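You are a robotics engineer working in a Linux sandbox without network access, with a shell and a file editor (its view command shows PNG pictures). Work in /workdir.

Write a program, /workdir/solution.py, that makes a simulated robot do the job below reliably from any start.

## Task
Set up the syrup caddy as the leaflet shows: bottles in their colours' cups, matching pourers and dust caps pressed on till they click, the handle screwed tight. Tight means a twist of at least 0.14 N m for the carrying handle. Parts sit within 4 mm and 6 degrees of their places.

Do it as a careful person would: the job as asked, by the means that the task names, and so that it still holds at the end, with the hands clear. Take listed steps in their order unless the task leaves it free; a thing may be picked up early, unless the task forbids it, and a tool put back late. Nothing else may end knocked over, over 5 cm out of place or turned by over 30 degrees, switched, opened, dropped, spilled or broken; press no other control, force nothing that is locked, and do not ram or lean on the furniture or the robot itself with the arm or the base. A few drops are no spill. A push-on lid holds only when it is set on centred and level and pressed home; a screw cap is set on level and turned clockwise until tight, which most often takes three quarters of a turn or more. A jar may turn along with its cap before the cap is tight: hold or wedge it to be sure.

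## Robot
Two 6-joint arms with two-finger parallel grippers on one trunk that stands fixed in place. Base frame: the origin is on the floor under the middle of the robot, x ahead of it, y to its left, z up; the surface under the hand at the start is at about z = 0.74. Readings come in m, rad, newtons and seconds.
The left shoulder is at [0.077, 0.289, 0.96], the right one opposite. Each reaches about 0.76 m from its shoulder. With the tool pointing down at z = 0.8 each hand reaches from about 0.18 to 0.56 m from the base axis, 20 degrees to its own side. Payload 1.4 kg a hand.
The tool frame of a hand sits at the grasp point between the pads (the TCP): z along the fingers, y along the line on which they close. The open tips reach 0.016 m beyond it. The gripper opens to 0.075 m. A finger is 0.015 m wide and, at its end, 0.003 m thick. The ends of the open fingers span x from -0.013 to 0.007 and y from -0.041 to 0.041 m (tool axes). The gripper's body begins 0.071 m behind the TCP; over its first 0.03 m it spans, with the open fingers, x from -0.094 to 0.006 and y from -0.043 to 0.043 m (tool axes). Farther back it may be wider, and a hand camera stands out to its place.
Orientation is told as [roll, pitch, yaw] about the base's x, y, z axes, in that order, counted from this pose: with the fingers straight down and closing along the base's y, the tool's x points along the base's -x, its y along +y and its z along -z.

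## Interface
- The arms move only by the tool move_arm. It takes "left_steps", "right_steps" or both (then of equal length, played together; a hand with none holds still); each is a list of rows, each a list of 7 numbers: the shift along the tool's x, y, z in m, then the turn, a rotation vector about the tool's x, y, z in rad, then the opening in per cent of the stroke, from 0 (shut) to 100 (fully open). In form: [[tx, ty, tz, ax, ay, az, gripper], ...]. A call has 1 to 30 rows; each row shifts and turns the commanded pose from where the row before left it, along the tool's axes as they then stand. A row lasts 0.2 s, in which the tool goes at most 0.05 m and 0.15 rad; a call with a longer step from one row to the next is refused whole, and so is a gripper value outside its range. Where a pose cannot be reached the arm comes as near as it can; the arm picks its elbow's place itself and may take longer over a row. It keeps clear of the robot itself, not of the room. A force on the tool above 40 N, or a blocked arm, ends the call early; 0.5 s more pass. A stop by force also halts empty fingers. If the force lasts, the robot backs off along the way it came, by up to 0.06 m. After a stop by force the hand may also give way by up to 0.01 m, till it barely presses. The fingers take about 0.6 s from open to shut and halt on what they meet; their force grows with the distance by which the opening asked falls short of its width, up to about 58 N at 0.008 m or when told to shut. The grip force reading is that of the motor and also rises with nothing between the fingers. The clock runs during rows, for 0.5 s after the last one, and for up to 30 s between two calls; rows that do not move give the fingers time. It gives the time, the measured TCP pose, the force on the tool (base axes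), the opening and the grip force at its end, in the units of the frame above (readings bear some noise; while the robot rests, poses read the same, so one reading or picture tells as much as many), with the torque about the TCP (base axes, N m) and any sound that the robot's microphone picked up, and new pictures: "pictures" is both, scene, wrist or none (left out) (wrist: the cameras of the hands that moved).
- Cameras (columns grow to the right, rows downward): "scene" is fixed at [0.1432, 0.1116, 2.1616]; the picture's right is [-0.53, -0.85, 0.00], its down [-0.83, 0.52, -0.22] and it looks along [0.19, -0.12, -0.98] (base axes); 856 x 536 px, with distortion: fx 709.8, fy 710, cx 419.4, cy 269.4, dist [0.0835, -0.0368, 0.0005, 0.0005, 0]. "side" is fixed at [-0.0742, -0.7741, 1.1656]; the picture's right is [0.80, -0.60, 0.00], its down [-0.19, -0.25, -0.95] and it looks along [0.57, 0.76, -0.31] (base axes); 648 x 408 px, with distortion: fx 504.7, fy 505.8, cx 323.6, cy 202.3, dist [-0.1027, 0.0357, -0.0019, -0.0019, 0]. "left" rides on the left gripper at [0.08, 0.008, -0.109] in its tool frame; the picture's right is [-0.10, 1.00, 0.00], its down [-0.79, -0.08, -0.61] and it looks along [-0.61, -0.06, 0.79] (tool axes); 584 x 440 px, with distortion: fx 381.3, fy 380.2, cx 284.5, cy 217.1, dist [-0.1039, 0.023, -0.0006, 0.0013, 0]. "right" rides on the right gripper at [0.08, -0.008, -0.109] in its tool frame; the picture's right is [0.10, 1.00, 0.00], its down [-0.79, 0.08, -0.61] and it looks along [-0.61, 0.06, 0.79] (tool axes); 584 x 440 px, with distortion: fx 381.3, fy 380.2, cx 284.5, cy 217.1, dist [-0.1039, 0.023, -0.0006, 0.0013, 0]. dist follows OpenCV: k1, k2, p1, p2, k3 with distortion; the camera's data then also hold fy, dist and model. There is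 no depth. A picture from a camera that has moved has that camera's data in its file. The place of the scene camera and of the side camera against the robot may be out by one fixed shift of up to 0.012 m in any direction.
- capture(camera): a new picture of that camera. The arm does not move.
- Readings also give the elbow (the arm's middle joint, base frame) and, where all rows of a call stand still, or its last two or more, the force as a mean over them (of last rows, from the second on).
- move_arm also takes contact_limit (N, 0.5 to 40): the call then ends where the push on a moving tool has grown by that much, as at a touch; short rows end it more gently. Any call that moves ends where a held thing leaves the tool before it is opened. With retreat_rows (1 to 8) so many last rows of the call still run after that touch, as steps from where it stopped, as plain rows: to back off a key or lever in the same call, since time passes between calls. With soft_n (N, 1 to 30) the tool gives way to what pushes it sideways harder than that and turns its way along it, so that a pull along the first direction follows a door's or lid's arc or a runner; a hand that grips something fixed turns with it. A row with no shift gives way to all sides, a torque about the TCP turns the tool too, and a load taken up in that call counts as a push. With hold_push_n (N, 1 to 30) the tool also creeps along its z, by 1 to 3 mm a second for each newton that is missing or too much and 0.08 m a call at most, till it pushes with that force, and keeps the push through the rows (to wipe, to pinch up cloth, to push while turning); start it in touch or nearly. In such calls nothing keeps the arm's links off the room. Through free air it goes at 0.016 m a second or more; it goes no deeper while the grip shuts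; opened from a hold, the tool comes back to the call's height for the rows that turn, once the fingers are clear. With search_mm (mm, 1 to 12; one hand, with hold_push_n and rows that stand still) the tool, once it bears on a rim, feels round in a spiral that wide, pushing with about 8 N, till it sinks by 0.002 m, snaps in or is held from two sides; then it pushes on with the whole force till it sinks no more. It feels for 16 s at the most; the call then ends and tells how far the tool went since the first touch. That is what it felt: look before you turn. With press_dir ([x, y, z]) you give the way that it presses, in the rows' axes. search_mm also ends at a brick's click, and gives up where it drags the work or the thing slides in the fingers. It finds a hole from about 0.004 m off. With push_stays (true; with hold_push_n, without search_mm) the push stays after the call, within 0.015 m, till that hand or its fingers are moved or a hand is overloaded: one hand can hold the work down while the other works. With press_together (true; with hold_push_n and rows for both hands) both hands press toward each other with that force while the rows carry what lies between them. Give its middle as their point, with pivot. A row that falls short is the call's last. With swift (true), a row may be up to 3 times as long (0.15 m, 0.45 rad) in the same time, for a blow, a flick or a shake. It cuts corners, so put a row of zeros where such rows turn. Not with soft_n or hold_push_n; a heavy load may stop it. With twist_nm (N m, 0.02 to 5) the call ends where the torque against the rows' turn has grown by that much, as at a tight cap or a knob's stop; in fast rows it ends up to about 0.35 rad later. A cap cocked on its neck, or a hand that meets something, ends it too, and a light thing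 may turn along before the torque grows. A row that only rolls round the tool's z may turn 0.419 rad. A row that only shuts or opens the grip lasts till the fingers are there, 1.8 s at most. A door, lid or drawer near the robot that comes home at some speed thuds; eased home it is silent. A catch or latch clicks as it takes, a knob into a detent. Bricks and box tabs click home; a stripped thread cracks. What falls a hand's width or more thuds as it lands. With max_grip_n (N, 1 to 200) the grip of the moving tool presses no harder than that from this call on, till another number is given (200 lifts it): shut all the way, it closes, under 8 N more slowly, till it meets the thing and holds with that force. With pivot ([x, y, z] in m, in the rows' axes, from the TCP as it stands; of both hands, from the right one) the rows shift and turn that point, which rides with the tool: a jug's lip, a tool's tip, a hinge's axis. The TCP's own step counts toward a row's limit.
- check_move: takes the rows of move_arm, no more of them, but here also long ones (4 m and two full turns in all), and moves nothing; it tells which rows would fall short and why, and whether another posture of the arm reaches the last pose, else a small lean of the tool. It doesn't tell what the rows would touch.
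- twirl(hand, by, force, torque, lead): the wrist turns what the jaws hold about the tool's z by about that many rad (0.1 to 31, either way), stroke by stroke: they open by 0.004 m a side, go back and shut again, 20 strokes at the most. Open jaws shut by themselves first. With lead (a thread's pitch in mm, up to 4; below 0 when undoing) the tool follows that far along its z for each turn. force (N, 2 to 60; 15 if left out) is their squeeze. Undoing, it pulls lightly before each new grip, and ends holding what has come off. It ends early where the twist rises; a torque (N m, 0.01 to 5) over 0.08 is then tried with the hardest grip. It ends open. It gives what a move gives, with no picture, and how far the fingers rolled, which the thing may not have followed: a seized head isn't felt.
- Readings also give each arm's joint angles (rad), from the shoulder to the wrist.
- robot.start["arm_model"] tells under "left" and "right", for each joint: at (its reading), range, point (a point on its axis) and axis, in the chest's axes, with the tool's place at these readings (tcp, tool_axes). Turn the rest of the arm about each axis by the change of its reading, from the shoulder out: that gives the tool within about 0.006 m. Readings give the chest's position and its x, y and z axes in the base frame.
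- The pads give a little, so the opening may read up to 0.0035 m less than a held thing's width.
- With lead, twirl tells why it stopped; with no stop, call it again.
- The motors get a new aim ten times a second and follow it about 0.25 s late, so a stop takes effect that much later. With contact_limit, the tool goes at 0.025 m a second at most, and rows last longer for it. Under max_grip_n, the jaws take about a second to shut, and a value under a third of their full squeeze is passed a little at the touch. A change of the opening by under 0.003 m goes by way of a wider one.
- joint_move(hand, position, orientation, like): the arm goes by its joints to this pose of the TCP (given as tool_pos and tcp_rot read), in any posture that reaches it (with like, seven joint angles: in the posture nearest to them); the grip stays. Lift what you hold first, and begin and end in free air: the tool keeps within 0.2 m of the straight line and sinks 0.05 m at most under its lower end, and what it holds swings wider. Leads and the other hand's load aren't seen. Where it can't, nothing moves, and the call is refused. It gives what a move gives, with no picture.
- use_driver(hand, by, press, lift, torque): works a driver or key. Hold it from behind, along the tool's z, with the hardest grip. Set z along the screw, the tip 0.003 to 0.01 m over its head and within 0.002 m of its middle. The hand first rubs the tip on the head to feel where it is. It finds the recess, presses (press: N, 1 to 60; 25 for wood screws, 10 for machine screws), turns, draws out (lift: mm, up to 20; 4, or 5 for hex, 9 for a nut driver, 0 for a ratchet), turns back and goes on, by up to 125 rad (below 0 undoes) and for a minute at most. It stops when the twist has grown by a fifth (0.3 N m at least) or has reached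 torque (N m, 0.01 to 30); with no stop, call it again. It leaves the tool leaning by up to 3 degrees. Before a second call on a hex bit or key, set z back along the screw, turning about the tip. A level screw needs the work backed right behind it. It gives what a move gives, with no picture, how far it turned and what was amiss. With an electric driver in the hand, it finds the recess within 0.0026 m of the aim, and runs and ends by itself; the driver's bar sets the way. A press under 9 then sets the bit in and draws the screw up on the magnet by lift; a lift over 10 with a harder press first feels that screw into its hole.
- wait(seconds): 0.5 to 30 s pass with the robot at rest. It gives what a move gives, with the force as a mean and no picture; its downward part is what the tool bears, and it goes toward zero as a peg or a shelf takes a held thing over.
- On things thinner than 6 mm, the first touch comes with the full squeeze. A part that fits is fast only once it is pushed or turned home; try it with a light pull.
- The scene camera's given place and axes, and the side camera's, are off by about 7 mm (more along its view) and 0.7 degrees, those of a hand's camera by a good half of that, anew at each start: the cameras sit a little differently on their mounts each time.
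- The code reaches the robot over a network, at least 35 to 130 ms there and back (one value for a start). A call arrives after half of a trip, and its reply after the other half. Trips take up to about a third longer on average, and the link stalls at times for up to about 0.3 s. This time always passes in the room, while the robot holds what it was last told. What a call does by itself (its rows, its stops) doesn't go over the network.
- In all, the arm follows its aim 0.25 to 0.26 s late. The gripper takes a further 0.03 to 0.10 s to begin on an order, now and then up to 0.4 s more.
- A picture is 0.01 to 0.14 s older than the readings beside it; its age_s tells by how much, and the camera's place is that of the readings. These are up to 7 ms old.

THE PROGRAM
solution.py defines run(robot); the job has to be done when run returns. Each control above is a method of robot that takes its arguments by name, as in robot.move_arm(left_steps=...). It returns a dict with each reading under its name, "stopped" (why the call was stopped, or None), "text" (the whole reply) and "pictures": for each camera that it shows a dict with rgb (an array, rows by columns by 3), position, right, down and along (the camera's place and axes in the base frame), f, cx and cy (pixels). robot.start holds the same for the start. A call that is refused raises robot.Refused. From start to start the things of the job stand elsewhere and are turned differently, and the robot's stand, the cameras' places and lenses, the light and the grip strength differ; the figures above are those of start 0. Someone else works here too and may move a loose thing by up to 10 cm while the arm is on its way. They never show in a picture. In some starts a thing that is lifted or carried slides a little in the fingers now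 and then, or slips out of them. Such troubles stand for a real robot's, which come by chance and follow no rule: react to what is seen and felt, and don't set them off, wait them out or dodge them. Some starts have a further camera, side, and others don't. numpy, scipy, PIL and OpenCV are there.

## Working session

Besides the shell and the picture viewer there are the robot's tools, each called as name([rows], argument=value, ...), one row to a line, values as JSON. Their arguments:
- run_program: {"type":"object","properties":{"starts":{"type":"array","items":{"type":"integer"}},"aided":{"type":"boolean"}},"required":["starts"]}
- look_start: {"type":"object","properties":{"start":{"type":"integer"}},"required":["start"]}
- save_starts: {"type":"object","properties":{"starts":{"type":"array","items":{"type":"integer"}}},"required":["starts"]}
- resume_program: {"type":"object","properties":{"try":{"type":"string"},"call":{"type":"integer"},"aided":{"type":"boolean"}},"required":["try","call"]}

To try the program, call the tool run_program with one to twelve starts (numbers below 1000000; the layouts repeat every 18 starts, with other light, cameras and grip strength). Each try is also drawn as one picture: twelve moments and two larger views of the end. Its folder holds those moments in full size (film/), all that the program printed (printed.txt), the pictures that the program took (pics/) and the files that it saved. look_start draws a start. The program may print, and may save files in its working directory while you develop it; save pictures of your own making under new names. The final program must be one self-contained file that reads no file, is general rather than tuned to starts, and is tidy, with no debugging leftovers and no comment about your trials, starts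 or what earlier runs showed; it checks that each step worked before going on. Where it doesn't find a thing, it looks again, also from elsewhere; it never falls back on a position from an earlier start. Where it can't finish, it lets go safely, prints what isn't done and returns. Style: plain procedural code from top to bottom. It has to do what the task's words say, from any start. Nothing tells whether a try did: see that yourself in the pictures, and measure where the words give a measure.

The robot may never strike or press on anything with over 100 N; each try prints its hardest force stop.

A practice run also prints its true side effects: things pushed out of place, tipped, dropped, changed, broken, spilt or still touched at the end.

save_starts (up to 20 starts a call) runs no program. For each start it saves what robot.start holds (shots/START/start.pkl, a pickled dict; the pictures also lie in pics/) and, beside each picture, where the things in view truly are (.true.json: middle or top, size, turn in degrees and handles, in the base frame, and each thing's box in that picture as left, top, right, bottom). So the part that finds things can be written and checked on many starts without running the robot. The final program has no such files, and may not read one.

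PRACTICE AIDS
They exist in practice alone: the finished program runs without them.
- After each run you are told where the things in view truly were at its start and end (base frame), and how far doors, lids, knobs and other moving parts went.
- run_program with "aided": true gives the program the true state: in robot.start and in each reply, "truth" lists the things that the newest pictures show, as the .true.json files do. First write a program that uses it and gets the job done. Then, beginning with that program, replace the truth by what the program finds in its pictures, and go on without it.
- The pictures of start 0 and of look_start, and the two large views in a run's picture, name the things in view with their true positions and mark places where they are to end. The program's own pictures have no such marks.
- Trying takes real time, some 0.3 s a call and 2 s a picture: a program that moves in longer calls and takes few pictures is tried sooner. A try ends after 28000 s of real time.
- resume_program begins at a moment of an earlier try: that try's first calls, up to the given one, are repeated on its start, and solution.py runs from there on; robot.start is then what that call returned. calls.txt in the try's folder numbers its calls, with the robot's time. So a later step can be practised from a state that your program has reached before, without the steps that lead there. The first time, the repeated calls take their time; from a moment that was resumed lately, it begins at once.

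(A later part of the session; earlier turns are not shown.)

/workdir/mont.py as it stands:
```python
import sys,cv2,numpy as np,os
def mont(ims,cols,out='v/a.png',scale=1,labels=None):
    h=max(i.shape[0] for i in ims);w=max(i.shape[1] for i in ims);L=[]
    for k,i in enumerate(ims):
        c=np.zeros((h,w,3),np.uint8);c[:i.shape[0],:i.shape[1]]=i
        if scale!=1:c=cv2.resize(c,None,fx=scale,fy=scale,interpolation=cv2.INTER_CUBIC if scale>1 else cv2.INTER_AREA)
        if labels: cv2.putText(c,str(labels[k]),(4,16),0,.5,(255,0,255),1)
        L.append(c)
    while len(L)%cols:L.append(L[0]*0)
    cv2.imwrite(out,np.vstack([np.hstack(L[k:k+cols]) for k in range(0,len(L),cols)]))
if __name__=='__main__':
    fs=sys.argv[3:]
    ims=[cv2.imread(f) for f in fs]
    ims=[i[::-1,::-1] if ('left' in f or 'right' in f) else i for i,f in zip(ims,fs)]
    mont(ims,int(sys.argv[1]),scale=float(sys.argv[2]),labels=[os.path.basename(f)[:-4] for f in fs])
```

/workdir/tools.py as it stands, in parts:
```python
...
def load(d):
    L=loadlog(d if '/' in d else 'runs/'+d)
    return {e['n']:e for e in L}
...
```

```bash
cd /workdir && cat src/c_motion.py
```

```text
# ---------------------------------------------------------------- room to move

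ROOM = 18 * MM


def hull(hand, opening):
    """Points all over a hand, in tool axes."""
    points = []
    for piece in hand_pieces(hand, opening):
        block = piece.reshape(2, 2, 2, 3)
        for axis in range(3):
            near, far = np.moveaxis(block, axis, 0)
            block = np.linspace(near, far, 2 + int(abs(far - near).max() / (12 * MM)), axis=axis)
        points.append(block.reshape(-1, 3))
    return np.vstack(points)


def skin(name):
    """Points all over a part, in its own frame."""
    return np.vstack([circle(radius, 12, height * UP) for radius, foot, top in SOLIDS[NODE[name]["kind"]]
                      for height in np.linspace(foot, top, 2 + int((top - foot) / 15))]) * MM


def obstacles(hand, spared=()):
    """The other hand and the things that this one doesn't hold, each as its kind and the inverse of its pose."""
    other, = set(HANDS) - {hand}
    return ([(NODE[name]["kind"], inverse(pose_of(name))) for name in things() if name not in [*spared, *riders(hand)]]
            + [("hand", inverse(pose_of(other) @ frame([-44 * MM, 0, 0]))), ("camera", inverse(pose_of(other + " camera")))])


def clearance(points, around):
    """How near some points come to the table or to any obstacle, as far as that matters."""
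    least = min(points[:, 2].min() - TABLE, 2 * ROOM)
    middle = points.mean(0)
    extent = np.linalg.norm(points - middle, axis=1).max()
    for kind, back in around:
        if kind not in ("rack", "caddy", "hand") and np.hypot(*carry(back, middle)[:2]) > extent + least + 30 * MM:
            continue
        local = carry(back, points)
        if kind == "rack":
            outside = abs(local - UP * RACK_SIZE[2] / 2) - RACK_SIZE / 2
            least = min(least, (np.linalg.norm(np.maximum(outside, 0), axis=1) + np.minimum(outside.max(1), 0)).min())
        away = np.hypot(local[:, 0], local[:, 1])
        for radius, foot, top in SOLIDS[kind]:
            if away.min() - radius * MM < least:
                out, over = away - radius * MM, abs(local[:, 2] - (foot + top) * MM / 2) - (top - foot) * MM / 2
                least = min(least, np.where((out > 0) & (over > 0), np.hypot(out, over), np.maximum(out, over)).min())
    return least


def bearing_of(hand, place):
    away = place - ARM[hand]["points"][0]
    return np.arctan2(away[1], away[0])


def reachable(hand, pose):
    return solve_joints(hand, pose) is not None


def drawn_in(hand, pose):
    """The pose, moved toward the shoulder as far as the arm's reach asks for."""
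    for _ in range(25):
        if reachable(hand, pose):
            break
        pose = frame(-10 * MM * heading(bearing_of(hand, pose[:3, 3]))) @ pose
    return pose


def between(start, end, step):
    """Poses along the straight way, at most a step apart. A turn counts with a lever of 0.3 m."""
    way = gap(start, end)
    count = int(max(np.linalg.norm(way[:3]), 0.3 * np.linalg.norm(way[3:])) / step) + 1
    return [nudged(start, way * (k + 1) / count) for k in range(count)]


def ways(hand, start, goal):
    """Ways to a goal, the lowest first: straight, over a height, or there also bent toward the shoulder."""
    yield [goal]
    for height in np.arange(max(start[2, 3], goal[2, 3]), TABLE + 0.46, 20 * MM):
        first, last = (drawn_in(hand, raised(pose, height - pose[2, 3])) for pose in (start, goal))
        yield [first, last, goal]
        for share in (0, 0.5, 1):
            bend = nudged(first, share * gap(first, last))
            yield [first, frame(-70 * MM * heading(bearing_of(hand, bend[:3, 3]))) @ bend, last, goal]


def plan_way(hand, goal):
    """Poses that lead to a goal past everything, with what the hand holds."""
    start, around = pose_of(hand), obstacles(hand)
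    points = np.vstack([hull(hand, max(ARM[hand]["opening"], ARM[hand]["grip"]))]
                       + [carry(inverse(start) @ pose_of(name), skin(name)) for name in riders(hand)])
    ends = [(pose[:3, 3], clearance(carry(pose, points), around)) for pose in (start, goal)]
    best = (-8 * MM, None)
    for way in ways(hand, start, goal):
        spare, poses = np.inf, [pose for pair in zip([start] + way, way) for pose in between(*pair, 15 * MM)]
        for pose in poses:
            wanted = min([ROOM] + [room - 2 * MM + 0.1 * np.linalg.norm(pose[:3, 3] - end) for end, room in ends])
            spare = min(spare, clearance(carry(pose, points), around) - wanted)
            if spare <= best[0] + MM:
                break
        else:
            if all(reachable(hand, pose) for pose in poses[3:]):
                best = (spare, way)
            if best[0] >= -MM:
                break
    note("way", hand, round(best[0] * 1e3, 1), None if best[1] is None else [p[:3, 3].round(3).tolist() for p in best[1]])  # dbg
    if best[1] is None:
        raise Trouble(f"the {hand} hand has no free way")
    return best[1]


# ---------------------------------------------------------------- moving

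def command(robot, hand, aims, step=10 * MM, **options):
    """Leads the commanded pose through some poses, a step to a row. Gives the replies' text."""
    arm, rows, text = ARM[hand], [], ""
    for aim in aims + [aims[-1]]:
        for pose in between(arm["aim"], aim, step):
            row = gap(arm["aim"], pose).reshape(2, 3) @ arm["aim"][:3, :3]
            rows.append(row.ravel().tolist() + [100 * arm["grip"] / STROKE])
            arm["aim"] = nudged(arm["aim"], gap(arm["aim"], pose))
    for first in range(0, len(rows), 30):
        reply = robot.move_arm(**{hand + "_steps": rows[first:first + 30]}, **options)
        take_readings(reply)
        text += reply["text"]
        if reply["stopped"] or "out of reach" in reply["text"]:
            arm["aim"] = arm["read"]
            raise Trouble(f"the {hand} arm stopped: {reply['stopped'] or 'out of reach'}")
    return text


def move(robot, hand, poses, step=10 * MM):
    """Moves the tool through some poses, allowing for the joints' offsets and for its load."""
    aims, weight = [], sum(WEIGHTS.get(NODE[name]["kind"], 0) for name in riders(hand))
    for pose in poses:
        joints = solve_joints(hand, pose)
        if joints is None:
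            raise Trouble(f"out of the {hand} arm's reach")
        aims.append(forward(hand, joints + weight * forward(hand, joints)[1][2] / JOINT_STIFFNESS)[0])
    return command(robot, hand, aims, step)


def travel(robot, hand, goal):
    move(robot, hand, plan_way(hand, goal), 25 * MM if riders(hand) else 40 * MM)


def shift(robot, hand, way, about=None):
    """Moves the commanded pose by a shift and by a turn about some point."""
    pivot = frame(ARM[hand]["aim"][:3, 3] + (0 if about is None else about - place_of(hand)))
    return command(robot, hand, [nudged(pivot, way) @ inverse(pivot) @ ARM[hand]["aim"]], 5 * MM)


def settle(robot, hand, goal, point, tolerance):
    """Corrects what friction leaves over, till a point of the tool is where the goal has it."""
    for _ in range(7):
        miss = gap(pose_of(hand) @ frame(point), goal @ frame(point))
        if np.linalg.norm(miss * [1, 1, 0.5, 0.03, 0.03, 0.01]) < tolerance:
            break
        if np.linalg.norm(miss[:3]) > 15 * MM:
            raise Trouble(f"something holds the {hand} hand off")
        shift(robot, hand, 0.8 * miss, carry(pose_of(hand), point))
    note("settled", _, (miss * 1e3).round(1))  # dbg


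def set_grip(robot, hand, opening, force=200):
    ARM[hand]["grip"] = opening
    return command(robot, hand, [ARM[hand]["aim"]], max_grip_n=force)


def park(robot, hand):
    goal = tool_pose([0.25, 0.42 * HANDS[hand], 1.03], 0, 20 * DEG)
    if len(between(pose_of(hand), goal, 30 * MM)) > 1:
        travel(robot, hand, goal)
```

```bash
cd /workdir && head -c 29000 src/d_skills.py
```

```text
# ---------------------------------------------------------------- looking

def take_view(robot, camera):
    return make_view(camera, robot.capture(camera=camera)["pictures"][camera])


def shows(support, name):
    """Whether a thing, with all that rides on it, was seen where it should be."""
    return np.mean([support[rider] for rider in riders(name) if rider in support] or [0]) > 0.2


def look(robot, camera, *wanted):
    support = match(take_view(robot, camera))
    vs_truth(*wanted)  # dbg
    for name in wanted:
        if not shows(support, name):
            raise Trouble(f"the {name} is not where it was")
    return support


def lookout(hand, place, yaw, lean, back, height):
    """A pose from which a hand's camera sees a place on the table."""
    return drawn_in(hand, tool_pose(place - back * heading(yaw) + height * UP, yaw, lean))


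def overviews(robot):
    """Views over the table: from above with the arms out of the way, then from one hand after the other."""
    for hand in HANDS:
        park(robot, hand)
    yield take_view(robot, "scene")
    for hand, side in HANDS.items():
        for yaw in (0, -35 * DEG * side):
            travel(robot, hand, tool_pose([0.3, 0.26 * side, 1.08], yaw, 5 * DEG))
            yield take_view(robot, hand)
        yield take_view(robot, "scene")
        park(robot, hand)


def survey(robot):
    """Finds all that stands on the table, wherever it is now."""
    missing = [name for name in ["caddy", "rack"] + [colour + " bottle" for colour in COLOURS]
               if name not in NODE or NODE[name]["parent"] is None]
    for view in overviews(robot):
        missing = [name for name in missing if not find(view, name)]
        match(view)
        if not missing:
            return
    raise Trouble("can't find the " + " and the ".join(missing))


def calibrate(robot, hand):
    """Finds how a hand's camera sits and how far the arm's readings are off."""
    caddy, found = place_of("caddy"), match_fingertips(take_view(robot, hand), hand)
    for swing, lean, back, height in ((15, 15, 0.13, 0.17), (-20, 25, 0.12, 0.16)):
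        yaw = bearing_of(hand, caddy) + swing * DEG * HANDS[hand]
        travel(robot, hand, lookout(hand, caddy, yaw, lean * DEG, back, height))
        found = found or match_fingertips(take_view(robot, hand), hand)
        note("tips", found)  # dbg
        look(robot, hand, "caddy")


# ---------------------------------------------------------------- taking

PAD = np.array([3, 0, 11]) * MM
# How each part is gripped: the pads' height on it, its width there and the opening around it (mm), the force (N).
GRIPS = {"cup": (11, 54, 75, 30), "bottle": (58, 44, 64, 200), "pourer": (39, 9, 32, 200),
         "cap": (11, 16, 34, 200), "handle": (188, 34, 54, 200)}


def grip_point(name, pose):
    return carry(pose, GRIPS[NODE[name]["kind"]][0] * MM * UP)


def grip_pose(name, pose, yaw, lean):
    return tool_pose(grip_point(name, pose), yaw, lean) @ frame(-PAD)


def best_yaw(hand, name, pose, lean, rise, spared):
    """How good the best way is to hold a part at a pose with this lean, and its yaw."""
    points, around = hull(hand, GRIPS[NODE[name]["kind"]][2] * MM), obstacles(hand, spared)
    best = (-np.inf, None)
    for swing in sorted(np.arange(-60, 61, 6) * DEG, key=abs):
        yaw = bearing_of(hand, pose[:3, 3]) + swing
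        tool, cost = grip_pose(name, pose, yaw, lean), 6 * MM * abs(swing)
        if best[0] >= ROOM - cost:
            break
        if reachable(hand, tool) and reachable(hand, raised(tool, rise)):
            room = min(clearance(carry(tool, points), around), ROOM)
            best = max(best, (room - cost, yaw), key=lambda pair: pair[0])
    return best


def choose_lean(hand, name, stops, spared):
    """How good the best lean is for all (pose, rise) stops of a part, that lean and the yaw at the first stop."""
    best = (-np.inf, None, None)
    for lean in np.arange(20, 51, 5) * DEG:
        cost = 12 * MM * (lean - 20 * DEG)
        if best[0] < ROOM - cost:
            scores, yaws = zip(*[best_yaw(hand, name, pose, lean, rise, spared) for pose, rise in stops])
            best = max(best, (min(scores) - cost, lean, yaws[0]), key=lambda choice: choice[0])
    note("lean", name, None if best[1] is None else (round(best[1] / DEG), round(best[2] / DEG), round(best[0] * 1e3)))  # dbg
    return best


def centre_in_fingers(hand, name):
    """Tells the filter that the part's axis runs midway between the pads."""
    point, across = grip_point(name, pose_of(name)), pose_of(hand)[:3, 1]
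    rates = np.r_[across, np.cross(point, across)] @ (motion_of(name) - motion_of(hand))
    tell([rates], [across @ (place_of(hand) - point)], 0.5 * MM)


def grips(hand, name):
    return abs(ARM[hand]["opening"] - (GRIPS[NODE[name]["kind"]][1] - 1.5) * MM) < 4 * MM


def close_on(robot, hand, name, yaw, lean):
    settle(robot, hand, grip_pose(name, pose_of(name), yaw, lean), PAD, 1 * MM)
    set_grip(robot, hand, 0, GRIPS[NODE[name]["kind"]][3])
    note("gripped", name, ARM[hand]["opening"], (gap(grip_pose(name, pose_of(name), yaw, lean), pose_of(hand)) * 1e3).round(1))  # dbg
    if not grips(hand, name):
        raise Trouble(f"the fingers missed the {name}")


def seize(robot, hand, name, stops, spared=()):
    """Goes to a part by sight and grips it in a way that suits all its stops."""
    score, lean, yaw = choose_lean(hand, name, stops, [*lineage(name), *spared])
    if score < -6 * MM:
        raise Trouble(f"there is no room to grip the {name}")
    ARM[hand]["grip"] = GRIPS[NODE[name]["kind"]][2] * MM
    travel(robot, hand, drawn_in(hand, raised(grip_pose(name, pose_of(name), yaw, lean) @ frame(-50 * MM * UP), 30 * MM)))
    look(robot, hand, name)
    move(robot, hand, [raised(grip_pose(name, pose_of(name), yaw, lean), height * MM) for height in (15, 2)])
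    look(robot, hand, name)
    close_on(robot, hand, name, yaw, lean)


def take(robot, hand, name, target, rise, spared=()):
    """Lifts a part straight off its place, held so that it can be lowered onto a target from a height."""
    lift = 95 * MM if name == "handle" else 30 * MM
    seize(robot, hand, name, [(pose_of(name), lift + 10 * MM), (target, rise)], spared)
    attach(name, hand)
    start = pose_of(hand)
    for height in np.linspace(0, lift, 2 + int(lift / (20 * MM)))[1:]:
        shift(robot, hand, gap(pose_of(hand), raised(start, height)))
    loosen(name, spread_of(1, 0.7, 2), frame(grip_point(name, pose_of(name))))
    centre_in_fingers(hand, name)
    sight(robot, hand, name, [hand])


def sight(robot, hand, name, cameras, empty=None):
    """Sees how a part sits in the fingers now. Gives the best support that each thing had."""
    if not grips(hand, name):
        raise Trouble(f"the {name} slipped out of the fingers")
    loosen(name, np.array([0.7 * MM, 0, 0.7 * MM, 0, 1 * DEG, 0]), pose_of(hand) @ frame(PAD))
    support = {}
    for camera in cameras:
        view = take_view(robot, camera)
        if camera == hand:
            find_slide(view, name)
        for seen, share in match(view).items():
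            support[seen] = max(share, support.get(seen, 0))
        if name == "handle" and match_rod(view, None if camera == hand else empty):
            support[name] = 1
    vs_truth(name)  # dbg
    note("   in hand", (carry(inverse(pose_of(hand)), grip_point(name, pose_of(name))) * 1e3).round(1), round(np.arctan2(NODE[name]["pose"][0, 2], -NODE[name]["pose"][2, 2]) / DEG, 1))  # dbg
    if not shows(support, name):
        raise Trouble(f"the {name} has shifted in the fingers")
    return support


# ---------------------------------------------------------------- setting in

# Each part's seat: what it sits on, its height there and how far above that they first meet (mm), the push (N).
SEATS = {"bottle": ("cup", 0, 22, 4), "pourer": ("bottle", 102.2, 20, 14), "cap": ("pourer", 51.4, 19, 14),
         "handle": ("caddy", 24.1, 11.5, 4)}


def base_of(name):
    return f"{NODE[name]['colour']} {SEATS[NODE[name]['kind']][0]}".strip()


def seat_of(name):
    return pose_of(base_of(name)) @ frame(SEATS[NODE[name]["kind"]][1] * MM * UP)


def off_seat(name):
    """A part's pose as seen from its seat."""
    return inverse(seat_of(name)) @ pose_of(name)


def holding_pose(hand, name, target, yaw):
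    """The tool's pose that puts the held part at a target, with the fingers pointing along a yaw."""
    part, tool = pose_of(name), pose_of(hand)
    axes = turn(np.cross(part[:3, 2], target[:3, 2])) @ tool[:3, :3]
    axes = turn(target[:3, 2] * (yaw + np.pi / 2 - np.arctan2(axes[1, 1], axes[0, 1]))) @ axes
    return frame(target[:3, 3], axes) @ frame(-NODE[name]["pose"][:3, 3])


def yaw_for(hand, name, target, rise, spared=()):
    """The best yaw to bring a held part down onto a target."""
    lean = np.arctan2(-NODE[name]["pose"][0, 2], -NODE[name]["pose"][2, 2])
    score, yaw = best_yaw(hand, name, target, lean, rise, spared)
    if score < -6 * MM:
        raise Trouble(f"there is no room to set the {name} down")
    return yaw


def give(hand, point, force):
    """How far the command must lie from the tool for a point of it to push with a force."""
    moves = forward(hand, ARM[hand]["joints"])[1]
    return moves @ (moves.T @ np.r_[force, np.cross(point - place_of(hand), force)] / JOINT_STIFFNESS)


def lower(robot, hand, name, seat, yaw, most):
    """Lowers the held part along a seat's axis till it clicks or bears with some force. Tells whether it clicked.

    Far above the seat it pushes only lightly, since there it can only have met a rim.
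    """
    arm, axis, tip = ARM[hand], seat[:3, 2], frame(NODE[name]["pose"][:3, 3])
    free, push = [arm["force"] @ axis], 0
    for _ in range(45):
        height = carry(inverse(seat), place_of(name))[2]
        if push > (most if height < 7 * MM else min(most, 6)) or height < -7 * MM:
            break
        miss = gap(pose_of(hand) @ tip, holding_pose(hand, name, seat @ frame(height * UP), yaw) @ tip)
        if push > 2.5:
            text = shift(robot, hand, 0.4 * miss + give(hand, place_of(name), -2 * axis))
        else:
            down = (2.5 if height > 7 * MM and name != "handle" else 1.2) * MM * axis
            text = shift(robot, hand, 0.5 * miss - np.r_[down, 0, 0, 0], place_of(name))
        push = arm["force"] @ axis - np.median(free)
        if push < 2.5 and height > 4 * MM:
            free.append(arm["force"] @ axis)
        note("  lower", (carry(inverse(seat), place_of(name)) * 1e3).round(1), "tilt %.1f push %.1f" % (tilt(pose_of(name)) / DEG, push), "F", arm["force"].round(1), "lag", (gap(arm["read"], arm["aim"]) * 1e3).round(1), arm["opening"])  # dbg
        if "snap" in text:
            return True
    return False


def back_off(robot, hand):
    move(robot, hand, [drawn_in(hand, raised(pose_of(hand) @ frame(-back * MM * UP), up * MM)) for back, up in ((0, 15), (40, 30))])


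def let_go(robot, hand, name, parent):
    """Takes the push off a part and opens the fingers."""
    command(robot, hand, [ARM[hand]["read"]])
    attach(name, parent)
    set_grip(robot, hand, GRIPS[NODE[name]["kind"]][2] * MM)
    loosen(name, spread_of(1, 1, 1.5))


def watch(robot, yaw, lean, back, height):
    """Holds the left hand's camera beside the caddy, as a second eye for the right hand."""
    goal = lookout("left", place_of("caddy"), yaw, lean, back, height)
    if len(between(pose_of("left"), goal, 12 * MM)) > 1:
        ARM["left"]["grip"] = STROKE
        travel(robot, "left", goal)


def fit(robot, name):
    """Sets a bottle in its cup, or presses a pourer or a dust cap on."""
    kind, base = NODE[name]["kind"], base_of(name)
    hand, cameras = ("left", ["left"]) if kind == "bottle" else ("right", ["right", "left"])
    depth, most = SEATS[kind][2] * MM, SEATS[kind][3]
    if hand == "right":
        watch(robot, -55 * DEG, 30 * DEG, 0.19, 0.15)
    if name not in riders(hand):
        take(robot, hand, name, seat_of(name), depth + 25 * MM, lineage(base))
    yaw = yaw_for(hand, name, seat_of(name), depth + 20 * MM, lineage(base))
    travel(robot, hand, holding_pose(hand, name, raised(seat_of(name), depth + 16 * MM), yaw))
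    for _ in range(3):
        if not shows(sight(robot, hand, name, cameras), "caddy"):
            raise Trouble("the caddy is not where it was")
        shift(robot, hand, gap(pose_of(hand), holding_pose(hand, name, raised(seat_of(name), depth + 6 * MM), yaw)))
        sight(robot, hand, name, cameras)
        settle(robot, hand, holding_pose(hand, name, raised(seat_of(name), depth + 3 * MM), yaw), NODE[name]["pose"][:3, 3], 0.7 * MM)
        clicked = lower(robot, hand, name, seat_of(name), yaw, most)
        if clicked or kind == "bottle" and off_seat(name)[2, 3] < 6 * MM:
            break
        move(robot, hand, [raised(pose_of(hand), depth + 12 * MM - off_seat(name)[2, 3])], 5 * MM)
    else:
        raise Trouble(f"the {name} won't go home")
    let_go(robot, hand, name, base)
    back_off(robot, hand)
    seen = [shows(look(robot, camera), name) for camera in cameras]
    vs_truth(name)  # dbg
    note("RESULT", name, seen, (off_seat(name)[:3, 3] * 1e3).round(1), round(tilt(off_seat(name)) / DEG, 1))  # dbg
    if not any(seen) or np.linalg.norm(off_seat(name)[:3, 3]) > 4 * MM or tilt(off_seat(name)) > 6 * DEG:
        raise Trouble(f"the {name} doesn't sit right")
    finish(name)


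def finish(name):
    """Notes a part as done. A bottle has some play in its cup; the other parts have none."""
    play = off_seat(name)[:3, 3] * [1, 1, 0] if NODE[name]["kind"] == "bottle" else np.zeros(3)
    add_node(name, base_of(name), frame(play + SEATS[NODE[name]["kind"]][1] * MM * UP), spread_of(0.6 if play.any() else 0.2, 0.3, 0.2))
    NODE[name]["done"] = True


def is_done(name):
    return name in NODE and "done" in NODE[name]


# ---------------------------------------------------------------- bringing the caddy within both arms' reach

def distance_to_line(place, start, end):
    way = end - start
    return np.linalg.norm(start + way * np.clip((place - start) @ way / max(way @ way, 1e-9), 0, 1) - place)


def loose_bottles():
    return [name for name in things() if NODE[name]["kind"] == "bottle" and NODE[name]["parent"] is None]


def work_spot():
    """The place nearest to the middle of both arms' reach to which the caddy can slide past the rack."""
    middle = np.r_[np.mean([arm["points"][0, :2] for arm in ARM.values()], 0) + [0.35, 0], TABLE]
    rim, rack = np.array(circle(CADDY_RADIUS, 48, 20 * MM * UP)), [("rack", inverse(pose_of("rack")))]
    wanted = min(15 * MM, clearance(place_of("caddy") + rim, rack) - 2 * MM)
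    spots = [middle + [x, y, 0] for x in np.arange(-0.02, 0.1, 0.01) for y in np.arange(-0.1, 0.14, 0.01)]
    for spot in sorted(spots, key=lambda spot: np.linalg.norm(spot - middle)):
        if all(clearance(place + rim, rack) >= wanted for place in np.linspace(place_of("caddy"), spot, 12)):
            return spot
    raise Trouble("the rack is in the caddy's way")


def set_aside(robot, name, spot):
    """Stands a bottle on a free place of the table, clear of the caddy's way to a spot."""
    shoulder = ARM["left"]["points"][0] * [1, 1, 0] + TABLE * UP
    places = [shoulder + reach * heading(angle * DEG) for reach in (0.33, 0.37, 0.41, 0.45) for angle in range(-24, 25, 4)]
    places = [place for place in places if distance_to_line(place, place_of("caddy"), spot) > CADDY_RADIUS + 70 * MM
              and all(np.linalg.norm(place - place_of(other)) > 90 * MM for other in loose_bottles() if other != name)]
    if not places:
        raise Trouble(f"there is no free place for the {name}")
    target = frame(min(places, key=lambda place: np.linalg.norm(place - place_of(name))))
    if name not in riders("left"):
        take(robot, "left", name, target, 30 * MM)
    yaw = yaw_for("left", name, target, 30 * MM)
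    travel(robot, "left", holding_pose("left", name, raised(target, 15 * MM), yaw))
    sight(robot, "left", name, ["left"])
    lower(robot, "left", name, target, yaw, SEATS["bottle"][3])
    let_go(robot, "left", name, None)
    back_off(robot, "left")
    look(robot, "left", name)


def bring_caddy(robot):
    """Slides the caddy to the work spot by its leading cup."""
    spot = work_spot()
    for name in loose_bottles() + riders("left"):
        room = min(CADDY_RADIUS + 37 * MM, np.linalg.norm(place_of(name) - place_of("caddy")) - 2 * MM)
        if name in riders("left") or distance_to_line(place_of(name), place_of("caddy"), spot) < room:
            park(robot, "right")
            set_aside(robot, name, spot)
    park(robot, "left")
    if np.linalg.norm(spot - place_of("caddy")) > 15 * MM:
        cup = max((colour + " cup" for colour in COLOURS), key=lambda name: place_of(name) @ (spot - place_of("caddy")))
        seize(robot, "right", cup, [(pose_of(cup), 20 * MM)])
        start = place_of("right")
        move(robot, "right", [frame(spot - place_of("caddy")) @ pose_of("right")], 8 * MM)
        command(robot, "right", [ARM["right"]["read"]])
        NODE["caddy"]["pose"] = frame((place_of("right") - start) * [1, 1, 0]) @ pose_of("caddy")
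        loosen("caddy", spread_of(3, 0, 0, 4), pose_of(cup))
        set_grip(robot, "right", STROKE)
        move(robot, "right", [raised(pose_of("right"), 30 * MM), raised(pose_of("right") @ frame(-30 * MM * UP), 60 * MM)])
        look(robot, "right", "caddy")
        note("caddy off spot", ((place_of("caddy") - spot) * 1e3).round(1))  # dbg
        if np.linalg.norm(spot - place_of("caddy")) > 15 * MM:
            raise Trouble("the caddy did not come along")
    park(robot, "right")


def next_bottle():
    """Of the bottles that there is room to fit, the one with the farthest cup."""
    def merit(name):
        stops = [(pose_of(name), 40 * MM), (seat_of(name), 47 * MM)]
        return (min(8 * MM, choose_lean("left", name, stops, lineage(name) + lineage(base_of(name)))[0]),
                np.linalg.norm(place_of(base_of(name)) - ARM["left"]["points"][0]))

    return max((colour + " bottle" for colour in COLOURS if not is_done(colour + " bottle")), key=merit)


# ---------------------------------------------------------------- the handle

def insert_handle(robot):
    """Sets the handle's stud into the nut, watched by the left camera through a gap between two bottles."""
    name, hand, caddy = "handle", "right", place_of("caddy")
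    depth, most = SEATS[name][2] * MM, SEATS[name][3]
    gaps = [np.arctan2(*(place_of(colour + " cup") - caddy)[1::-1]) for colour in COLOURS]
    watch(robot, min(gaps, key=lambda yaw: abs(yaw + 55 * DEG)), 25 * DEG, 0.17, 0.10)
    empty = take_view(robot, "left")
    match(empty)
    if name not in riders(hand):
        take(robot, hand, name, seat_of(name), 100 * MM)
    yaw = bearing_of(hand, caddy)
    travel(robot, hand, holding_pose(hand, name, raised(seat_of(name), depth + 30 * MM), yaw))
    yaw += next(swing for swing in np.arange(62, -1, -6) * DEG
                if reachable(hand, holding_pose(hand, name, raised(seat_of(name), depth + 22 * MM), yaw + swing)))
    for _ in range(4):
        for height in (16 * MM, 8 * MM):
            if not shows(sight(robot, hand, name, [hand, "left"], empty), "caddy"):
                raise Trouble("the caddy is not where it was")
            shift(robot, hand, gap(pose_of(hand), holding_pose(hand, name, raised(seat_of(name), depth + height), yaw)))
        sight(robot, hand, name, [hand, "left"], empty)
        settle(robot, hand, holding_pose(hand, name, raised(seat_of(name), depth + 3 * MM), yaw), NODE[name]["pose"][:3, 3], 0.7 * MM)
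        lower(robot, hand, name, seat_of(name), yaw, most)
        note("RESULT stud", (off_seat(name)[:3, 3] * 1e3).round(1))  # dbg
        if off_seat(name)[2, 3] < depth - 4 * MM:
            return yaw
        shift(robot, hand, np.r_[12 * MM * UP, 0, 0, 0])
    raise Trouble("the handle's stud won't go into the nut")


def twist(robot, swing, torques):
    """Turns the held handle clockwise, giving way in all other directions. Tells whether it is tight.

    Tight is a torque well above those read so far, which are kept in a list.
    """
    arm, step = ARM["right"], 8 * DEG
    for _ in range(round(swing / step)):
        way, pads = np.r_[0, 0, PITCH / (2 * np.pi), 0, 0, 1] * -step, frame(carry(pose_of("right"), PAD))
        if not reachable("right", raised(nudged(pads, way) @ inverse(pads) @ pose_of("right"), 3 * MM)):
            break
        eased = nudged(arm["aim"], 0.4 * gap(arm["aim"], arm["read"]) * [1, 1, 1, 1, 1, 0]) @ frame(PAD)
        command(robot, "right", [nudged(eased, way) @ frame(-PAD)], 30 * MM)
        note("turn", len(torques) * 8, (carry(inverse(seat_of("handle")), grip_point("handle", pose_of("handle"))) * 1e3 - [0, 0, 188]).round(1), "tilt %.1f" % (tilt(pose_of("handle")) / DEG), arm["force"], arm["torque"], "lag %.0f" % (gap(arm["read"], arm["aim"])[5] * 1e3), arm["opening"])  # dbg
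        torques.append(arm["torque"][2])
        if torques[-1] > np.median(torques + [0]) + 0.35:
            return True
    return False


def screw_handle(robot):
    """Sets the handle in and turns it, stroke by stroke, till it is tight."""
    name, hand, torques = "handle", "right", NODE["handle"].setdefault("torques", [])
    if NODE[name]["parent"] != "caddy":
        yaw = insert_handle(robot)
        checkpoint("in nut")  # dbg
        park(robot, "left")
        held = raised(seat_of(name), off_seat(name)[2, 3] - 0.5 * MM)
        stroke = [holding_pose(hand, name, held, angle) for angle in np.arange(yaw, bearing_of(hand, held[:3, 3]) - 56 * DEG, -8 * DEG)]
        move(robot, hand, [pose for pose in stroke if reachable(hand, raised(pose, 3 * MM))], 15 * MM)
        let_go(robot, hand, name, "caddy")
    for _ in range(30):
        add_node(name, "caddy", frame(NODE[name]["pose"][2, 3] * UP), spread_of(0.1, 1.5, 1))
        bearing = bearing_of(hand, place_of("caddy"))
        lean, yaw = next((lean, bearing + swing) for swing in (56 * DEG, 48 * DEG, 32 * DEG) for lean in np.arange(20, 46, 5) * DEG
                         if reachable(hand, raised(grip_pose(name, pose_of(name), bearing + swing, lean), 8 * MM)))
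        move(robot, hand, [grip_pose(name, pose_of(name), via, lean) for via in (bearing - 30 * DEG, bearing, bearing + 30 * DEG, yaw)], 35 * MM)
        loosen("caddy", spread_of(0.7, 0, 0, 1))
        look(robot, hand, name); vs_truth("caddy")
        height = off_seat(name)[2, 3]
        note("STROKE", _, round(lean / DEG), round(height * 1e3, 1), round(tilt(pose_of(name)) / DEG, 1))  # dbg
        close_on(robot, hand, name, yaw, lean)
        attach(name, hand)
        tight = twist(robot, 2 * (yaw - bearing), torques)
        let_go(robot, hand, name, "caddy")
        if tight and (height < 3.5 * MM or len(torques) > 130):
            back_off(robot, hand)
            return finish(name)
    raise Trouble("the handle won't get tight")
```

```bash
cd /workdir && cat src/e_job.py src/z_dev.py ed.py rs.sh; cat ov.py | head -60; cat tools.py; ls runs; cat t12.py
```

```text
# ---------------------------------------------------------------- the job

def recover(robot):
    """Frees the hands that hold nothing, and looks the table over anew."""
    for hand, arm in ARM.items():
        if arm["grip"] == 0 and not riders(hand):
            set_grip(robot, hand, min(STROKE, arm["opening"] + 25 * MM))
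    survey(robot)


def persist(robot, step, *details):
    """Does a step, and where it goes wrong tries it again."""
    checkpoint(f"{step.__name__} {details}")  # dbg
    for attempt in range(4):
        try:
            if attempt:
                recover(robot)
            return step(robot, *details)
        except Trouble as trouble:
            print("Setback:", trouble)
            note("TROUBLE", trouble); take_view(robot, "scene")  # dbg
    raise Trouble("too many setbacks")


def set_up_caddy(robot):
    if not any(is_done(name) for name in NODE):  # dbg
        persist(robot, bring_caddy)
    while not all(is_done(colour + " bottle") for colour in COLOURS):
        persist(robot, fit, next_bottle())
    farthest_first = sorted(COLOURS, key=lambda colour: -np.linalg.norm(place_of(colour + " cup") - ARM["right"]["points"][0]))
    for kind in ("pourer", "cap"):
        for colour in farthest_first:
            if is_done(f"{colour} {kind}"): continue  # dbg
            persist(robot, fit, f"{colour} {kind}")
    persist(robot, screw_handle)
    for hand in HANDS:
        park(robot, hand)


def run(robot):
    begin(robot.start)
    survey(robot)
    for hand in HANDS:
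        persist(robot, calibrate, hand)
        park(robot, "left")
    set_up_caddy(robot)
    print("Done.")


# ---------------------------------------------------------------- dev tail
import pickle as _pk, zlib as _zl, time as _tm, traceback as _tb, os as _os
np.set_printoptions(suppress=True, linewidth=220)
_D = {"n": 0, "truth": {}, "txt": None, "log": None, "pic": None}


def note(*a):
    if _D["txt"]:
        print(_D["n"], *a, file=_D["txt"], flush=True)


def _tname(n):
    return {'caddy': 'syrup caddy base'}.get(n, n.replace('bottle', 'syrup bottle').replace('cap', 'dust cap'))


def _state():
    return _zl.compress(_pk.dumps((ARM, NODE, FILTER)), 1)


def checkpoint(tag):
    note("CHECKPOINT", tag)
    open(f"cp_{_D['n']}.bin", "wb").write(_state())


def restore(path):
    for t, s in zip((ARM, NODE, FILTER), _pk.loads(_zl.decompress(open(path, "rb").read()))):
        t.clear(); t.update(s)
    _D["n"] = int(path.split("_")[-1][:-4])


def vs_truth(*names):
    out = []
    for n in names:
        t = _D["truth"].get(_tname(n))
        if t and n in NODE:
            mid = {"caddy": 22, "bottle": 61, "pourer": 35, "cap": 12.4}[NODE[n]["kind"]]
            out.append(f"{n} true {(np.array(t['centre']) * 1e3).astype(int)} tilt {t['tilt']} est-true {((carry(pose_of(n), [0, 0, mid * MM]) - t['centre']) * 1e3).round(1)} est tilt {tilt(pose_of(n)) / DEG:.1f}")
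    note("   TRUTH", " | ".join(out))


class _Log:
    def __init__(s, robot):
        s.r, s.start, s.Refused = robot, robot.start, robot.Refused
        _D["txt"], _D["log"] = open("notes.txt", "w"), open("log.pkl", "wb")
        _pk.dump(dict(n=0, name="start", out=robot.start), _D["log"])

    def __getattr__(s, name):
        fn = getattr(s.r, name)

        def g(**kw):
            out = fn(**kw)
            _D["n"] += 1
            o = dict(out)
            o["pictures"] = {c: {**p, "rgb": cv2.imencode(".png", p["rgb"])[1]} for c, p in out.get("pictures", {}).items()}
            if out.get("pictures"):
                _D["truth"] = {t["name"]: t for t in out.get("truth") or []}
            _pk.dump(dict(n=_D["n"], name=name, kw=kw, out=o, aim={h: ARM[h].get("aim") for h in ARM},
                          state=_state() if out.get("pictures") else None), _D["log"])
            _D["log"].flush()
            extra = [l for l in out["text"].split("\n") if any(w in l.lower() for w in ("click", "thud", "crack", "sound", "heard", "stopped", "short"))]
            if extra or out.get("stopped"):
                note("   !!", out.get("stopped"), extra)
            return out
        return g


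_match = match


def match(view, *a, **k):
    t = _tm.process_time()
    sup = _match(view, *a, **k)
    note("   look", view["camera"][:5], "%.1fs" % (_tm.process_time() - t), " ".join(f"{n[0] if ' ' in n else ''}{n.split()[-1][:3].capitalize()}{min(9, int(x * 10))}" for n, x in sorted(sup.items(), key=lambda p: p[0].split()[::-1])))
    return sup


_run = globals().get("run")


def run(robot):
    robot = _Log(robot)
    t = _tm.time()
    try:
        globals().get("experiment", _run)(robot)
    except Exception:
        note(_tb.format_exc())
        print(_tb.format_exc()[-120:])
    note("END real %.0f s cpu %.0f s" % (_tm.time() - t, _tm.process_time()))
import glob
def rep(a,b,n=1):
    hit=[f for f in glob.glob('/workdir/src/*.py') if a in open(f).read()]
    assert len(hit)==1,(hit,a[:80]);s=open(hit[0]).read();assert n is None or s.count(a)==n,(s.count(a),a[:80]);open(hit[0],'w').write(s.replace(a,b))
def fun(name,new):
    import re
    hit=[f for f in glob.glob('/workdir/src/[a-y]*.py') if f'\ndef {name}(' in open(f).read()];assert len(hit)==1,(hit,name)
    s=open(hit[0]).read();a=s.index(f'\ndef {name}(')+1;m=re.search(r'\n\n\n',s[a:]);b=a+m.start()+1 if m else len(s)
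    if not new.strip(): s=s[:a-2]+s[b:]
    else: s=s[:a]+new.strip('\n')+'\n'+s[b:]
    open(hit[0],'w').write(s)
# summary of a batch
for d in runs/$1_*; do echo "== $d $(grep END $d/notes.txt | cut -d' ' -f3-) snaps $(grep -c snap $d/notes.txt)"
echo -n "  slides:"; awk '$2=="CHECKPOINT"{c=$4 $5} $2=="slide" && ($3>2||$3<-2){gsub(/[(),\047]/,"",c);printf " %s@%s:%s",c,$1,$3}' $d/notes.txt
echo -n " | stud:"; grep "RESULT stud" $d/notes.txt | cut -d' ' -f4- | tr '\n' ' '; echo -n "h "; grep STROKE $d/notes.txt | sed -n '1p;$p' | cut -d' ' -f5 | tr '\n' ' '
awk '$2=="turn"{gsub(/[\[\]]/," "); print $3":"$(NF-3)}' $d/notes.txt | tail -3 | tr '\n' ' '; awk '$2=="turn"{gsub(/[\[\]]/," "); f=sqrt($9^2+$10^2+$11^2); if(f>m)m=f} END{print "maxF",m}' $d/notes.txt
grep "TROUBLE\|!!" $d/notes.txt | grep -v "None \['heard: snap'\]" | cut -c1-110 | head -${2:-2}; done
# ov.py run cols scale [run/]n[:raw|:pre][@name] ...
exec(open('/workdir/tools.py').read())
ims=[];k=float(sys.argv[3]);run=sys.argv[1];L=None
for a in sys.argv[4:]:
    if '/' in a: r,a=a.split('/');run=r if '_' in r else run.split('_')[0]+'_start'+r;L=None
    if L is None: L=load(run)
    a,_,name=a.partition('@');n,_,mode=a.partition(':');v=view_at(L[int(n)])
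    if mode=='': print(n,sups(match(v)))
    im=cv2.resize(np.clip(v['rgb'][...,::-1],0,255).astype(np.uint8),None,fx=k,fy=k,interpolation=cv2.INTER_CUBIC) if mode=='raw' else overlay(v,k,False)
    if name:
        name,_,h=name.replace('_',' ').partition('+');u=project(v,carry(pose_of(name),[0,0,float(h or 0)*MM]))*k
        im=cv2.getRectSubPix(im,(440,440),tuple(map(float,u.round())))
    ims.append(im[::-1,::-1] if 'scene' not in v['camera'] else im)
mont(ims,int(sys.argv[2]),labels=sys.argv[4:])
import pickle,time,sys,glob,copy,os
exec(''.join(open(f).read() for f in sorted(glob.glob('/workdir/src/[a-y]_*.py'))))
from kin import truth
from vis import loadlog
from mont import mont
np.set_printoptions(suppress=True,linewidth=220)
def tname(n): return {'caddy':'syrup caddy base'}.get(n,n.replace('bottle','syrup bottle').replace('cap','dust cap'))
def overlay(v,k=2,flip=True,mask=True):
    im=cv2.resize(np.clip(v['rgb'][...,::-1],0,255).astype(np.uint8),None,fx=k,fy=k,interpolation=cv2.INTER_CUBIC)
    e=outlines(v)
    if len(e['owner']):
      m,f=find_edges(v,e,2.5)
      for u,ok in zip(e['pixel'],f&(abs(m)<1.5)): cv2.circle(im,(int((u[0]+.5)*k*16-8),int((u[1]+.5)*k*16-8)),14,(255,255,0) if ok else (255,0,255),-1,cv2.LINE_AA,4)
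    if mask:
      c,_=cv2.findContours(cv2.resize(open_sight(v),None,fx=k,fy=k,interpolation=0).astype(np.uint8),cv2.RETR_LIST,cv2.CHAIN_APPROX_NONE);cv2.drawContours(im,c,-1,(0,140,255),1)
    return im[::-1,::-1].copy() if flip and v['camera']!='scene camera' else im
def side_view(v,name,r,h0,h1,k=6,prof=True):
    T=pose_of(name);d=T[:3,3]-place_of(v['camera']);s=unit(np.cross(d,T[:3,2]))
    x,h=np.meshgrid(np.arange(-r,r,1/k),np.arange(h1,h0,-1/k));im=np.clip(cv2.remap(v['rgb'],*project(v,T[:3,3]+x[...,None]*MM*s+h[...,None]*MM*T[:3,2]).astype(np.float32).transpose(2,0,1),cv2.INTER_CUBIC)[...,::-1],0,255).astype(np.uint8).copy()
    for hh in range(int(np.ceil(h0/10)*10),h1,10): cv2.line(im,(0,int((h1-hh)*k)),(12,int((h1-hh)*k)),(0,0,255));cv2.putText(im,str(hh),(13,int((h1-hh)*k)+4),0,.4,(0,0,255))
    if prof:
      for p in SHAPES[NODE[name]['kind']]:
        cv2.polylines(im,[np.array([[(r+a)*k,(h1-b)*k] for a,b,_ in p]).astype(np.int32)],False,(255,0,255))
    return im
def init_truth(i):
    T=truth(i);b=T['syrup caddy base']
    add_node('caddy',None,frame(b['centre'][:2]+[TABLE],turn(UP*(b['yaw']-90)*DEG)),spread_of(.3,0,0,.3),'caddy')
    for cup,c in zip(circle(CUP_CIRCLE,5),COLOURS): add_node(c+' cup','caddy',frame(cup+22*MM*UP),spread_of(),'cup',c)
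    for c in COLOURS:
        if c+' syrup bottle' in T: add_node(c+' bottle',None,frame(T[c+' syrup bottle']['centre'][:2]+[TABLE]),spread_of(.3),'bottle',c)
    o={'pourer':'yellow blue red purple green'.split(),'cap':'blue green purple yellow red'.split()}
    P=np.array([T[f'{c} pourer']['centre'] for c in o['pourer']]);d=P[4]-P[0];R=turn(UP*np.arctan2(d[1],d[0]));p=P.mean(0)-R@rack_slot('pourer',2);p[2]=TABLE
    add_node('rack',None,frame(p,R),spread_of(.2,0,0,.15),'rack')
    for k in o:
        for j,c in enumerate(o[k]): add_node(f'{c} {k}','rack',frame(rack_slot(k,j)),spread_of(.1),k,c)
    add_node("sleeve", "rack", frame(rack_slot("sleeve", 5.08)), spread_of(1), "sleeve");add_node("handle", "sleeve", np.eye(4), spread_of(0.5, 0.5, 1), "handle")
def shape_index():
    ix={};n=0
    for k,ps in SHAPES.items():
        for j,p in enumerate(ps): ix[k,j]=n;n+=2*len(p)
    return ix,n+1
def shape_rows(v,sup,reach=3,campri=(1e-3,4e-3)):
    ix,N=shape_index();e=outlines(v)
    if not len(e['owner']): return np.zeros((N,N)),np.zeros(N)
    m,f=find_edges(v,e,reach);names=[n for n in set(e['owner']) if sup.get(n,0)>.3 or n in('handle','sleeve')]
    A=np.zeros((len(m),N+6+2*len(names)));w=f/(1+(m/.7)**2)*np.isin(e['owner'],names)
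    A[:,N:N+6]=e['rate']@adjoint(pose_of(v['camera']))*np.repeat(campri,3)
    for q,n in enumerate(names):
        I=np.flatnonzero(e['owner']==n);T=pose_of(n);X=carry(inverse(T),e['point'][I]);g=e['rate'][I,:3]@T[:3,:3];k=NODE[n]['kind']
        rh=np.c_[np.hypot(X[:,0],X[:,1]),X[:,2]]/MM;gr=np.c_[(g[:,:2]*unit(X[:,:2])).sum(1),g[:,2]]*MM;got=np.zeros(len(I),bool)
        if k=='cup': A[I,N-1]=g[:,:2]@unit(NODE[n]['pose'][:2,3])*MM
        elif k!='caddy': A[I,N+6+2*q:N+8+2*q]=g[:,:2]*.2*MM
        for j,p in enumerate(SHAPES[k]):
            C=np.array([a[:2] for a in p],float)
            for s in range(len(C)-1):
                d=C[s+1]-C[s];t=np.clip((rh-C[s])@d/(d@d),0,1);on=(np.linalg.norm(C[s]+t[:,None]*d-rh,axis=1)<1e-3)&~got;got|=on;o=ix[k,j]+2*s
                A[I[on],o:o+2]=gr[on]*(1-t[on,None]);A[I[on],o+2:o+4]=gr[on]*t[on,None]
    H=A.T@(A*w[:,None]);b=A.T@(w*m);K=np.linalg.inv(H[N:,N:]+np.eye(len(H)-N))
    return H[:N,:N]-H[:N,N:]@K@H[N:,:N],b[:N]-H[:N,N:]@K@b[N:]
def shape_update(H,b,sig=.3,skip=()):
    global CUP_CIRCLE
    ix,N=shape_index();P=np.ones(N)/sig**2;P[-1]=1e8;d=np.linalg.solve(H+np.diag(P),b)
    for (k,j),o in ix.items():
        if k not in skip: SHAPES[k][j]=[(round(float(r+d[o+2*i]*(r>0)),2),round(float(h+d[o+2*i+1]),2),p) for i,(r,h,p) in enumerate(SHAPES[k][j])]
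    P[-1]=1;print('cup circle',np.linalg.solve(H+np.diag(P),b)[-1])
def show_shapes():
    for k,ps in SHAPES.items():
        for p in ps: print(k,[a[:2] for a in p])
def colour_stats(v,sup,CS):
    e=outlines(v)
    if not len(e['owner']): return
    hsv=sample(v['hsv'],(e['pixel']-3*e['normal'])[None])[0]
    for n in set(e['owner']):
        I=(e['owner']==n)&e['coloured']
        if sup.get(n,0)>.3 and I.any(): CS.setdefault((str(e['paint'][I][0]),NODE[n]['kind']),[]).append(hsv[I])
def show_colours(CS):
    for k in sorted(CS):
        a=np.vstack(CS[k]);a[:,0]=(a[:,0]+40)%360-40;print(k,len(a),'h',np.percentile(a[:,0],[3,15,50,85,97]).round(0),'s',np.percentile(a[:,1],[3,15,50,85,97]).round(2),'v',np.percentile(a[:,2],[3,50,97]).round())
import zlib
def load(d):
    L=loadlog(d if '/' in d else 'runs/'+d)
    return {e['n']:e for e in L}
def set_state(b):
    for t,s in zip((ARM,NODE,FILTER),pickle.loads(zlib.decompress(b))): t.clear();t.update(s)
def view_at(e,state=True):
    if state: set_state(e['state'])
    if 'left_tool_pos' in e['out']: take_readings(e['out'])
    c,p=next(iter(e['out']['pictures'].items()));return make_view(c,{**p,'rgb':cv2.imdecode(p['rgb'],1)})
def note(*a): print(*a)
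def vs_truth(*a): pass
def checkpoint(*a): pass
def sups(sup): return " ".join(f"{n[0] if ' ' in n else ''}{n.split()[-1][:3].capitalize()}{min(9, int(x * 10))}" for n, x in sorted(sup.items(), key=lambda p: p[0].split()[::-1]))
002_start0
003_start0
003_start12
003_start3
003_start6
004_start0
005_start0
006_start0
007_start0
008_start0
009_start0
010_start0
011_start1
011_start11
011_start2
012_start10
012_start12
012_start2
012_start3
012_start4
012_start5
012_start6
012_start7
012_start8
012_start9
013_start3
exec(open('/workdir/tools.py').read())
def note(*a): pass
for i in range(18):
    s=pickle.load(open(f'shots/{i}/start.pkl','rb'));begin(s);init_truth(i)
    ARM['right']['joints']=solve_joints('right',tool_pose([0.25,-0.42,1.03],0,20*DEG));ARM['right']['read']=forward('right',ARM['right']['joints'])[0];place_flange('right')
    NODE['caddy']['pose'][:2,3]=.41,0
    if i==11: NODE['blue bottle']['pose'][:2,3]=.40,.2
    left=sorted(COLOURS,key=lambda c:-np.linalg.norm(place_of(c+' cup')-ARM['left']['points'][0]));out=[];t=time.time()
    while left:
        best=None
        for c in left:
            n=c+' bottle';r=choose_lean('left',n,[(pose_of(n),.04),(pose_of(c+' cup'),.047)],[n,c+' cup','caddy'])
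            if best is None or r[2]>best[1][2]: best=(c,r)
            if r[2]>.008: break
        c,r=best;left.remove(c);add_node(c+' bottle',c+' cup',np.eye(4),spread_of());out.append((c[0],None if r[0] is None else round(r[0]/DEG),round(float(r[2])*1e3,0)))
    print(i,out,'%.1f'%(time.time()-t))
```

View /workdir/start0/pics/000_scene.png

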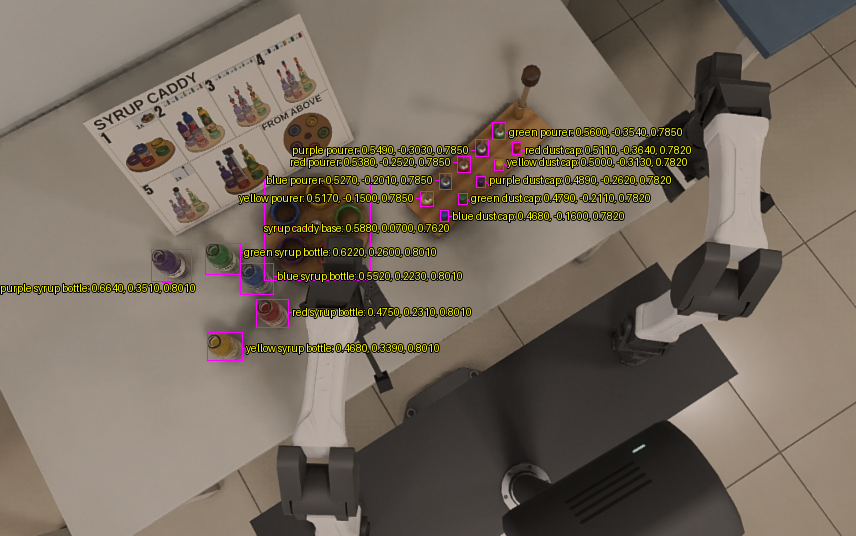

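```bash
cd /workdir && cat > t14.py <<'E'
exec(open('/workdir/tools.py').read())
L=load('012_start3')
e=[e for e in L.values() if e['name']=='capture'][3]
print([k for k in e['out']], e['out']['text'][:600])
print({k:v for k,v in next(iter(e['out']['pictures'].values())).items() if k!='rgb'})
E
python3 t14.py; grep -n "TROUBLE\|way \|lean\|CHECK" runs/012_start3/notes.txt | cut -c1-220 | head -50
```

```text
['stopped', 'text', 'taken', 'truth', 'pictures'] taken
{'position': array([0.4564, 0.2221, 0.9602]), 'right': array([0.8028, 0.5962, 0.0108]), 'down': array([ 0.2563, -0.3613,  0.8966]), 'along': array([ 0.5384, -0.717 , -0.4428]), 'f': 381.3, 'cx': 284.5, 'cy': 217.1, 'fy': 380.2, 'dist': array([-0.1039,  0.023 , -0.0006,  0.0013,  0.    ]), 'model': 'radial', 'age_s': 0.13}
1:0 way left 18.0 [[0.25, 0.42, 1.03]]
2:1 way right 18.0 [[0.25, -0.42, 1.03]]
11:3 CHECKPOINT calibrate ('left',)
12:4 way left 18.0 [[0.48, 0.053, 0.91]]
16:6 way left 18.0 [[0.525, 0.115, 0.9]]
20:8 way left 18.0 [[0.25, 0.42, 1.03]]
21:9 CHECKPOINT calibrate ('right',)
22:10 way right 18.0 [[0.475, -0.013, 0.91]]
26:12 way right 18.0 [[0.541, -0.059, 0.9]]
30:14 TROUBLE the caddy is not where it was
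31:15 way right 18.0 [[0.25, -0.42, 1.03]]
40:18 way right 18.0 [[0.472, -0.014, 0.91]]
44:20 way right 18.0 [[0.537, -0.06, 0.9]]
48:22 TROUBLE the caddy is not where it was
49:23 way right 18.0 [[0.25, -0.42, 1.03]]
58:26 way right 18.0 [[0.473, -0.013, 0.91]]
62:28 TROUBLE the caddy is not where it was
63:29 way right 18.0 [[0.25, -0.42, 1.03]]
72:32 way right 18.0 [[0.472, -0.014, 0.91]]
76:34 way right 18.0 [[0.538, -0.06, 0.9]]
80:36 CHECKPOINT bring_caddy ()
81:36 lean red cup (30, -1, 12)
82:36 way right 18.0 [[0.52, 0.04, 0.857]]
85:38 TROUBLE the red cup is not where it was
86:39 way right 18.0 [[0.25, -0.42, 1.03]]
95:41 lean red cup (30, -1, 12)
96:41 way right 18.0 [[0.519, 0.038, 0.857]]
106:58 way right 18.0 [[0.25, -0.42, 1.03]]
107:59 lean red bottle (20, -6, 18)
108:59 lean green bottle (25, -4, 17)
109:59 lean yellow bottle (20, 18, 18)
110:59 lean blue bottle (20, 18, 15)
111:59 lean purple bottle (20, 6, 18)
112:59 CHECKPOINT fit ('yellow bottle',)
113:59 lean yellow bottle (20, 18, 18)
114:59 way left 11.1 [[0.47, 0.431, 0.886]]
125:68 way left 1.9 [[0.488, 0.432, 0.888], [0.476, -0.038, 0.888], [0.476, -0.038, 0.868]]
155:96 lean red bottle (20, -6, 18)
156:96 lean green bottle (25, -5, 14)
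157:96 lean blue bottle (25, -24, 15)
158:96 lean purple bottle (20, 5, 18)
159:96 CHECKPOINT fit ('green bottle',)
160:96 lean green bottle (25, -5, 14)
161:96 way left 3.5 [[0.466, -0.032, 0.913], [0.412, 0.013, 0.913], [0.601, 0.255, 0.913], [0.601, 0.255, 0.885]]
172:105 way left -8.0 None
173:105 TROUBLE the left hand has no free way
174:106 way left -8.0 None
175:106 TROUBLE the left hand has no free way
176:107 way left -8.0 None
177:107 TROUBLE the left hand has no free way
```

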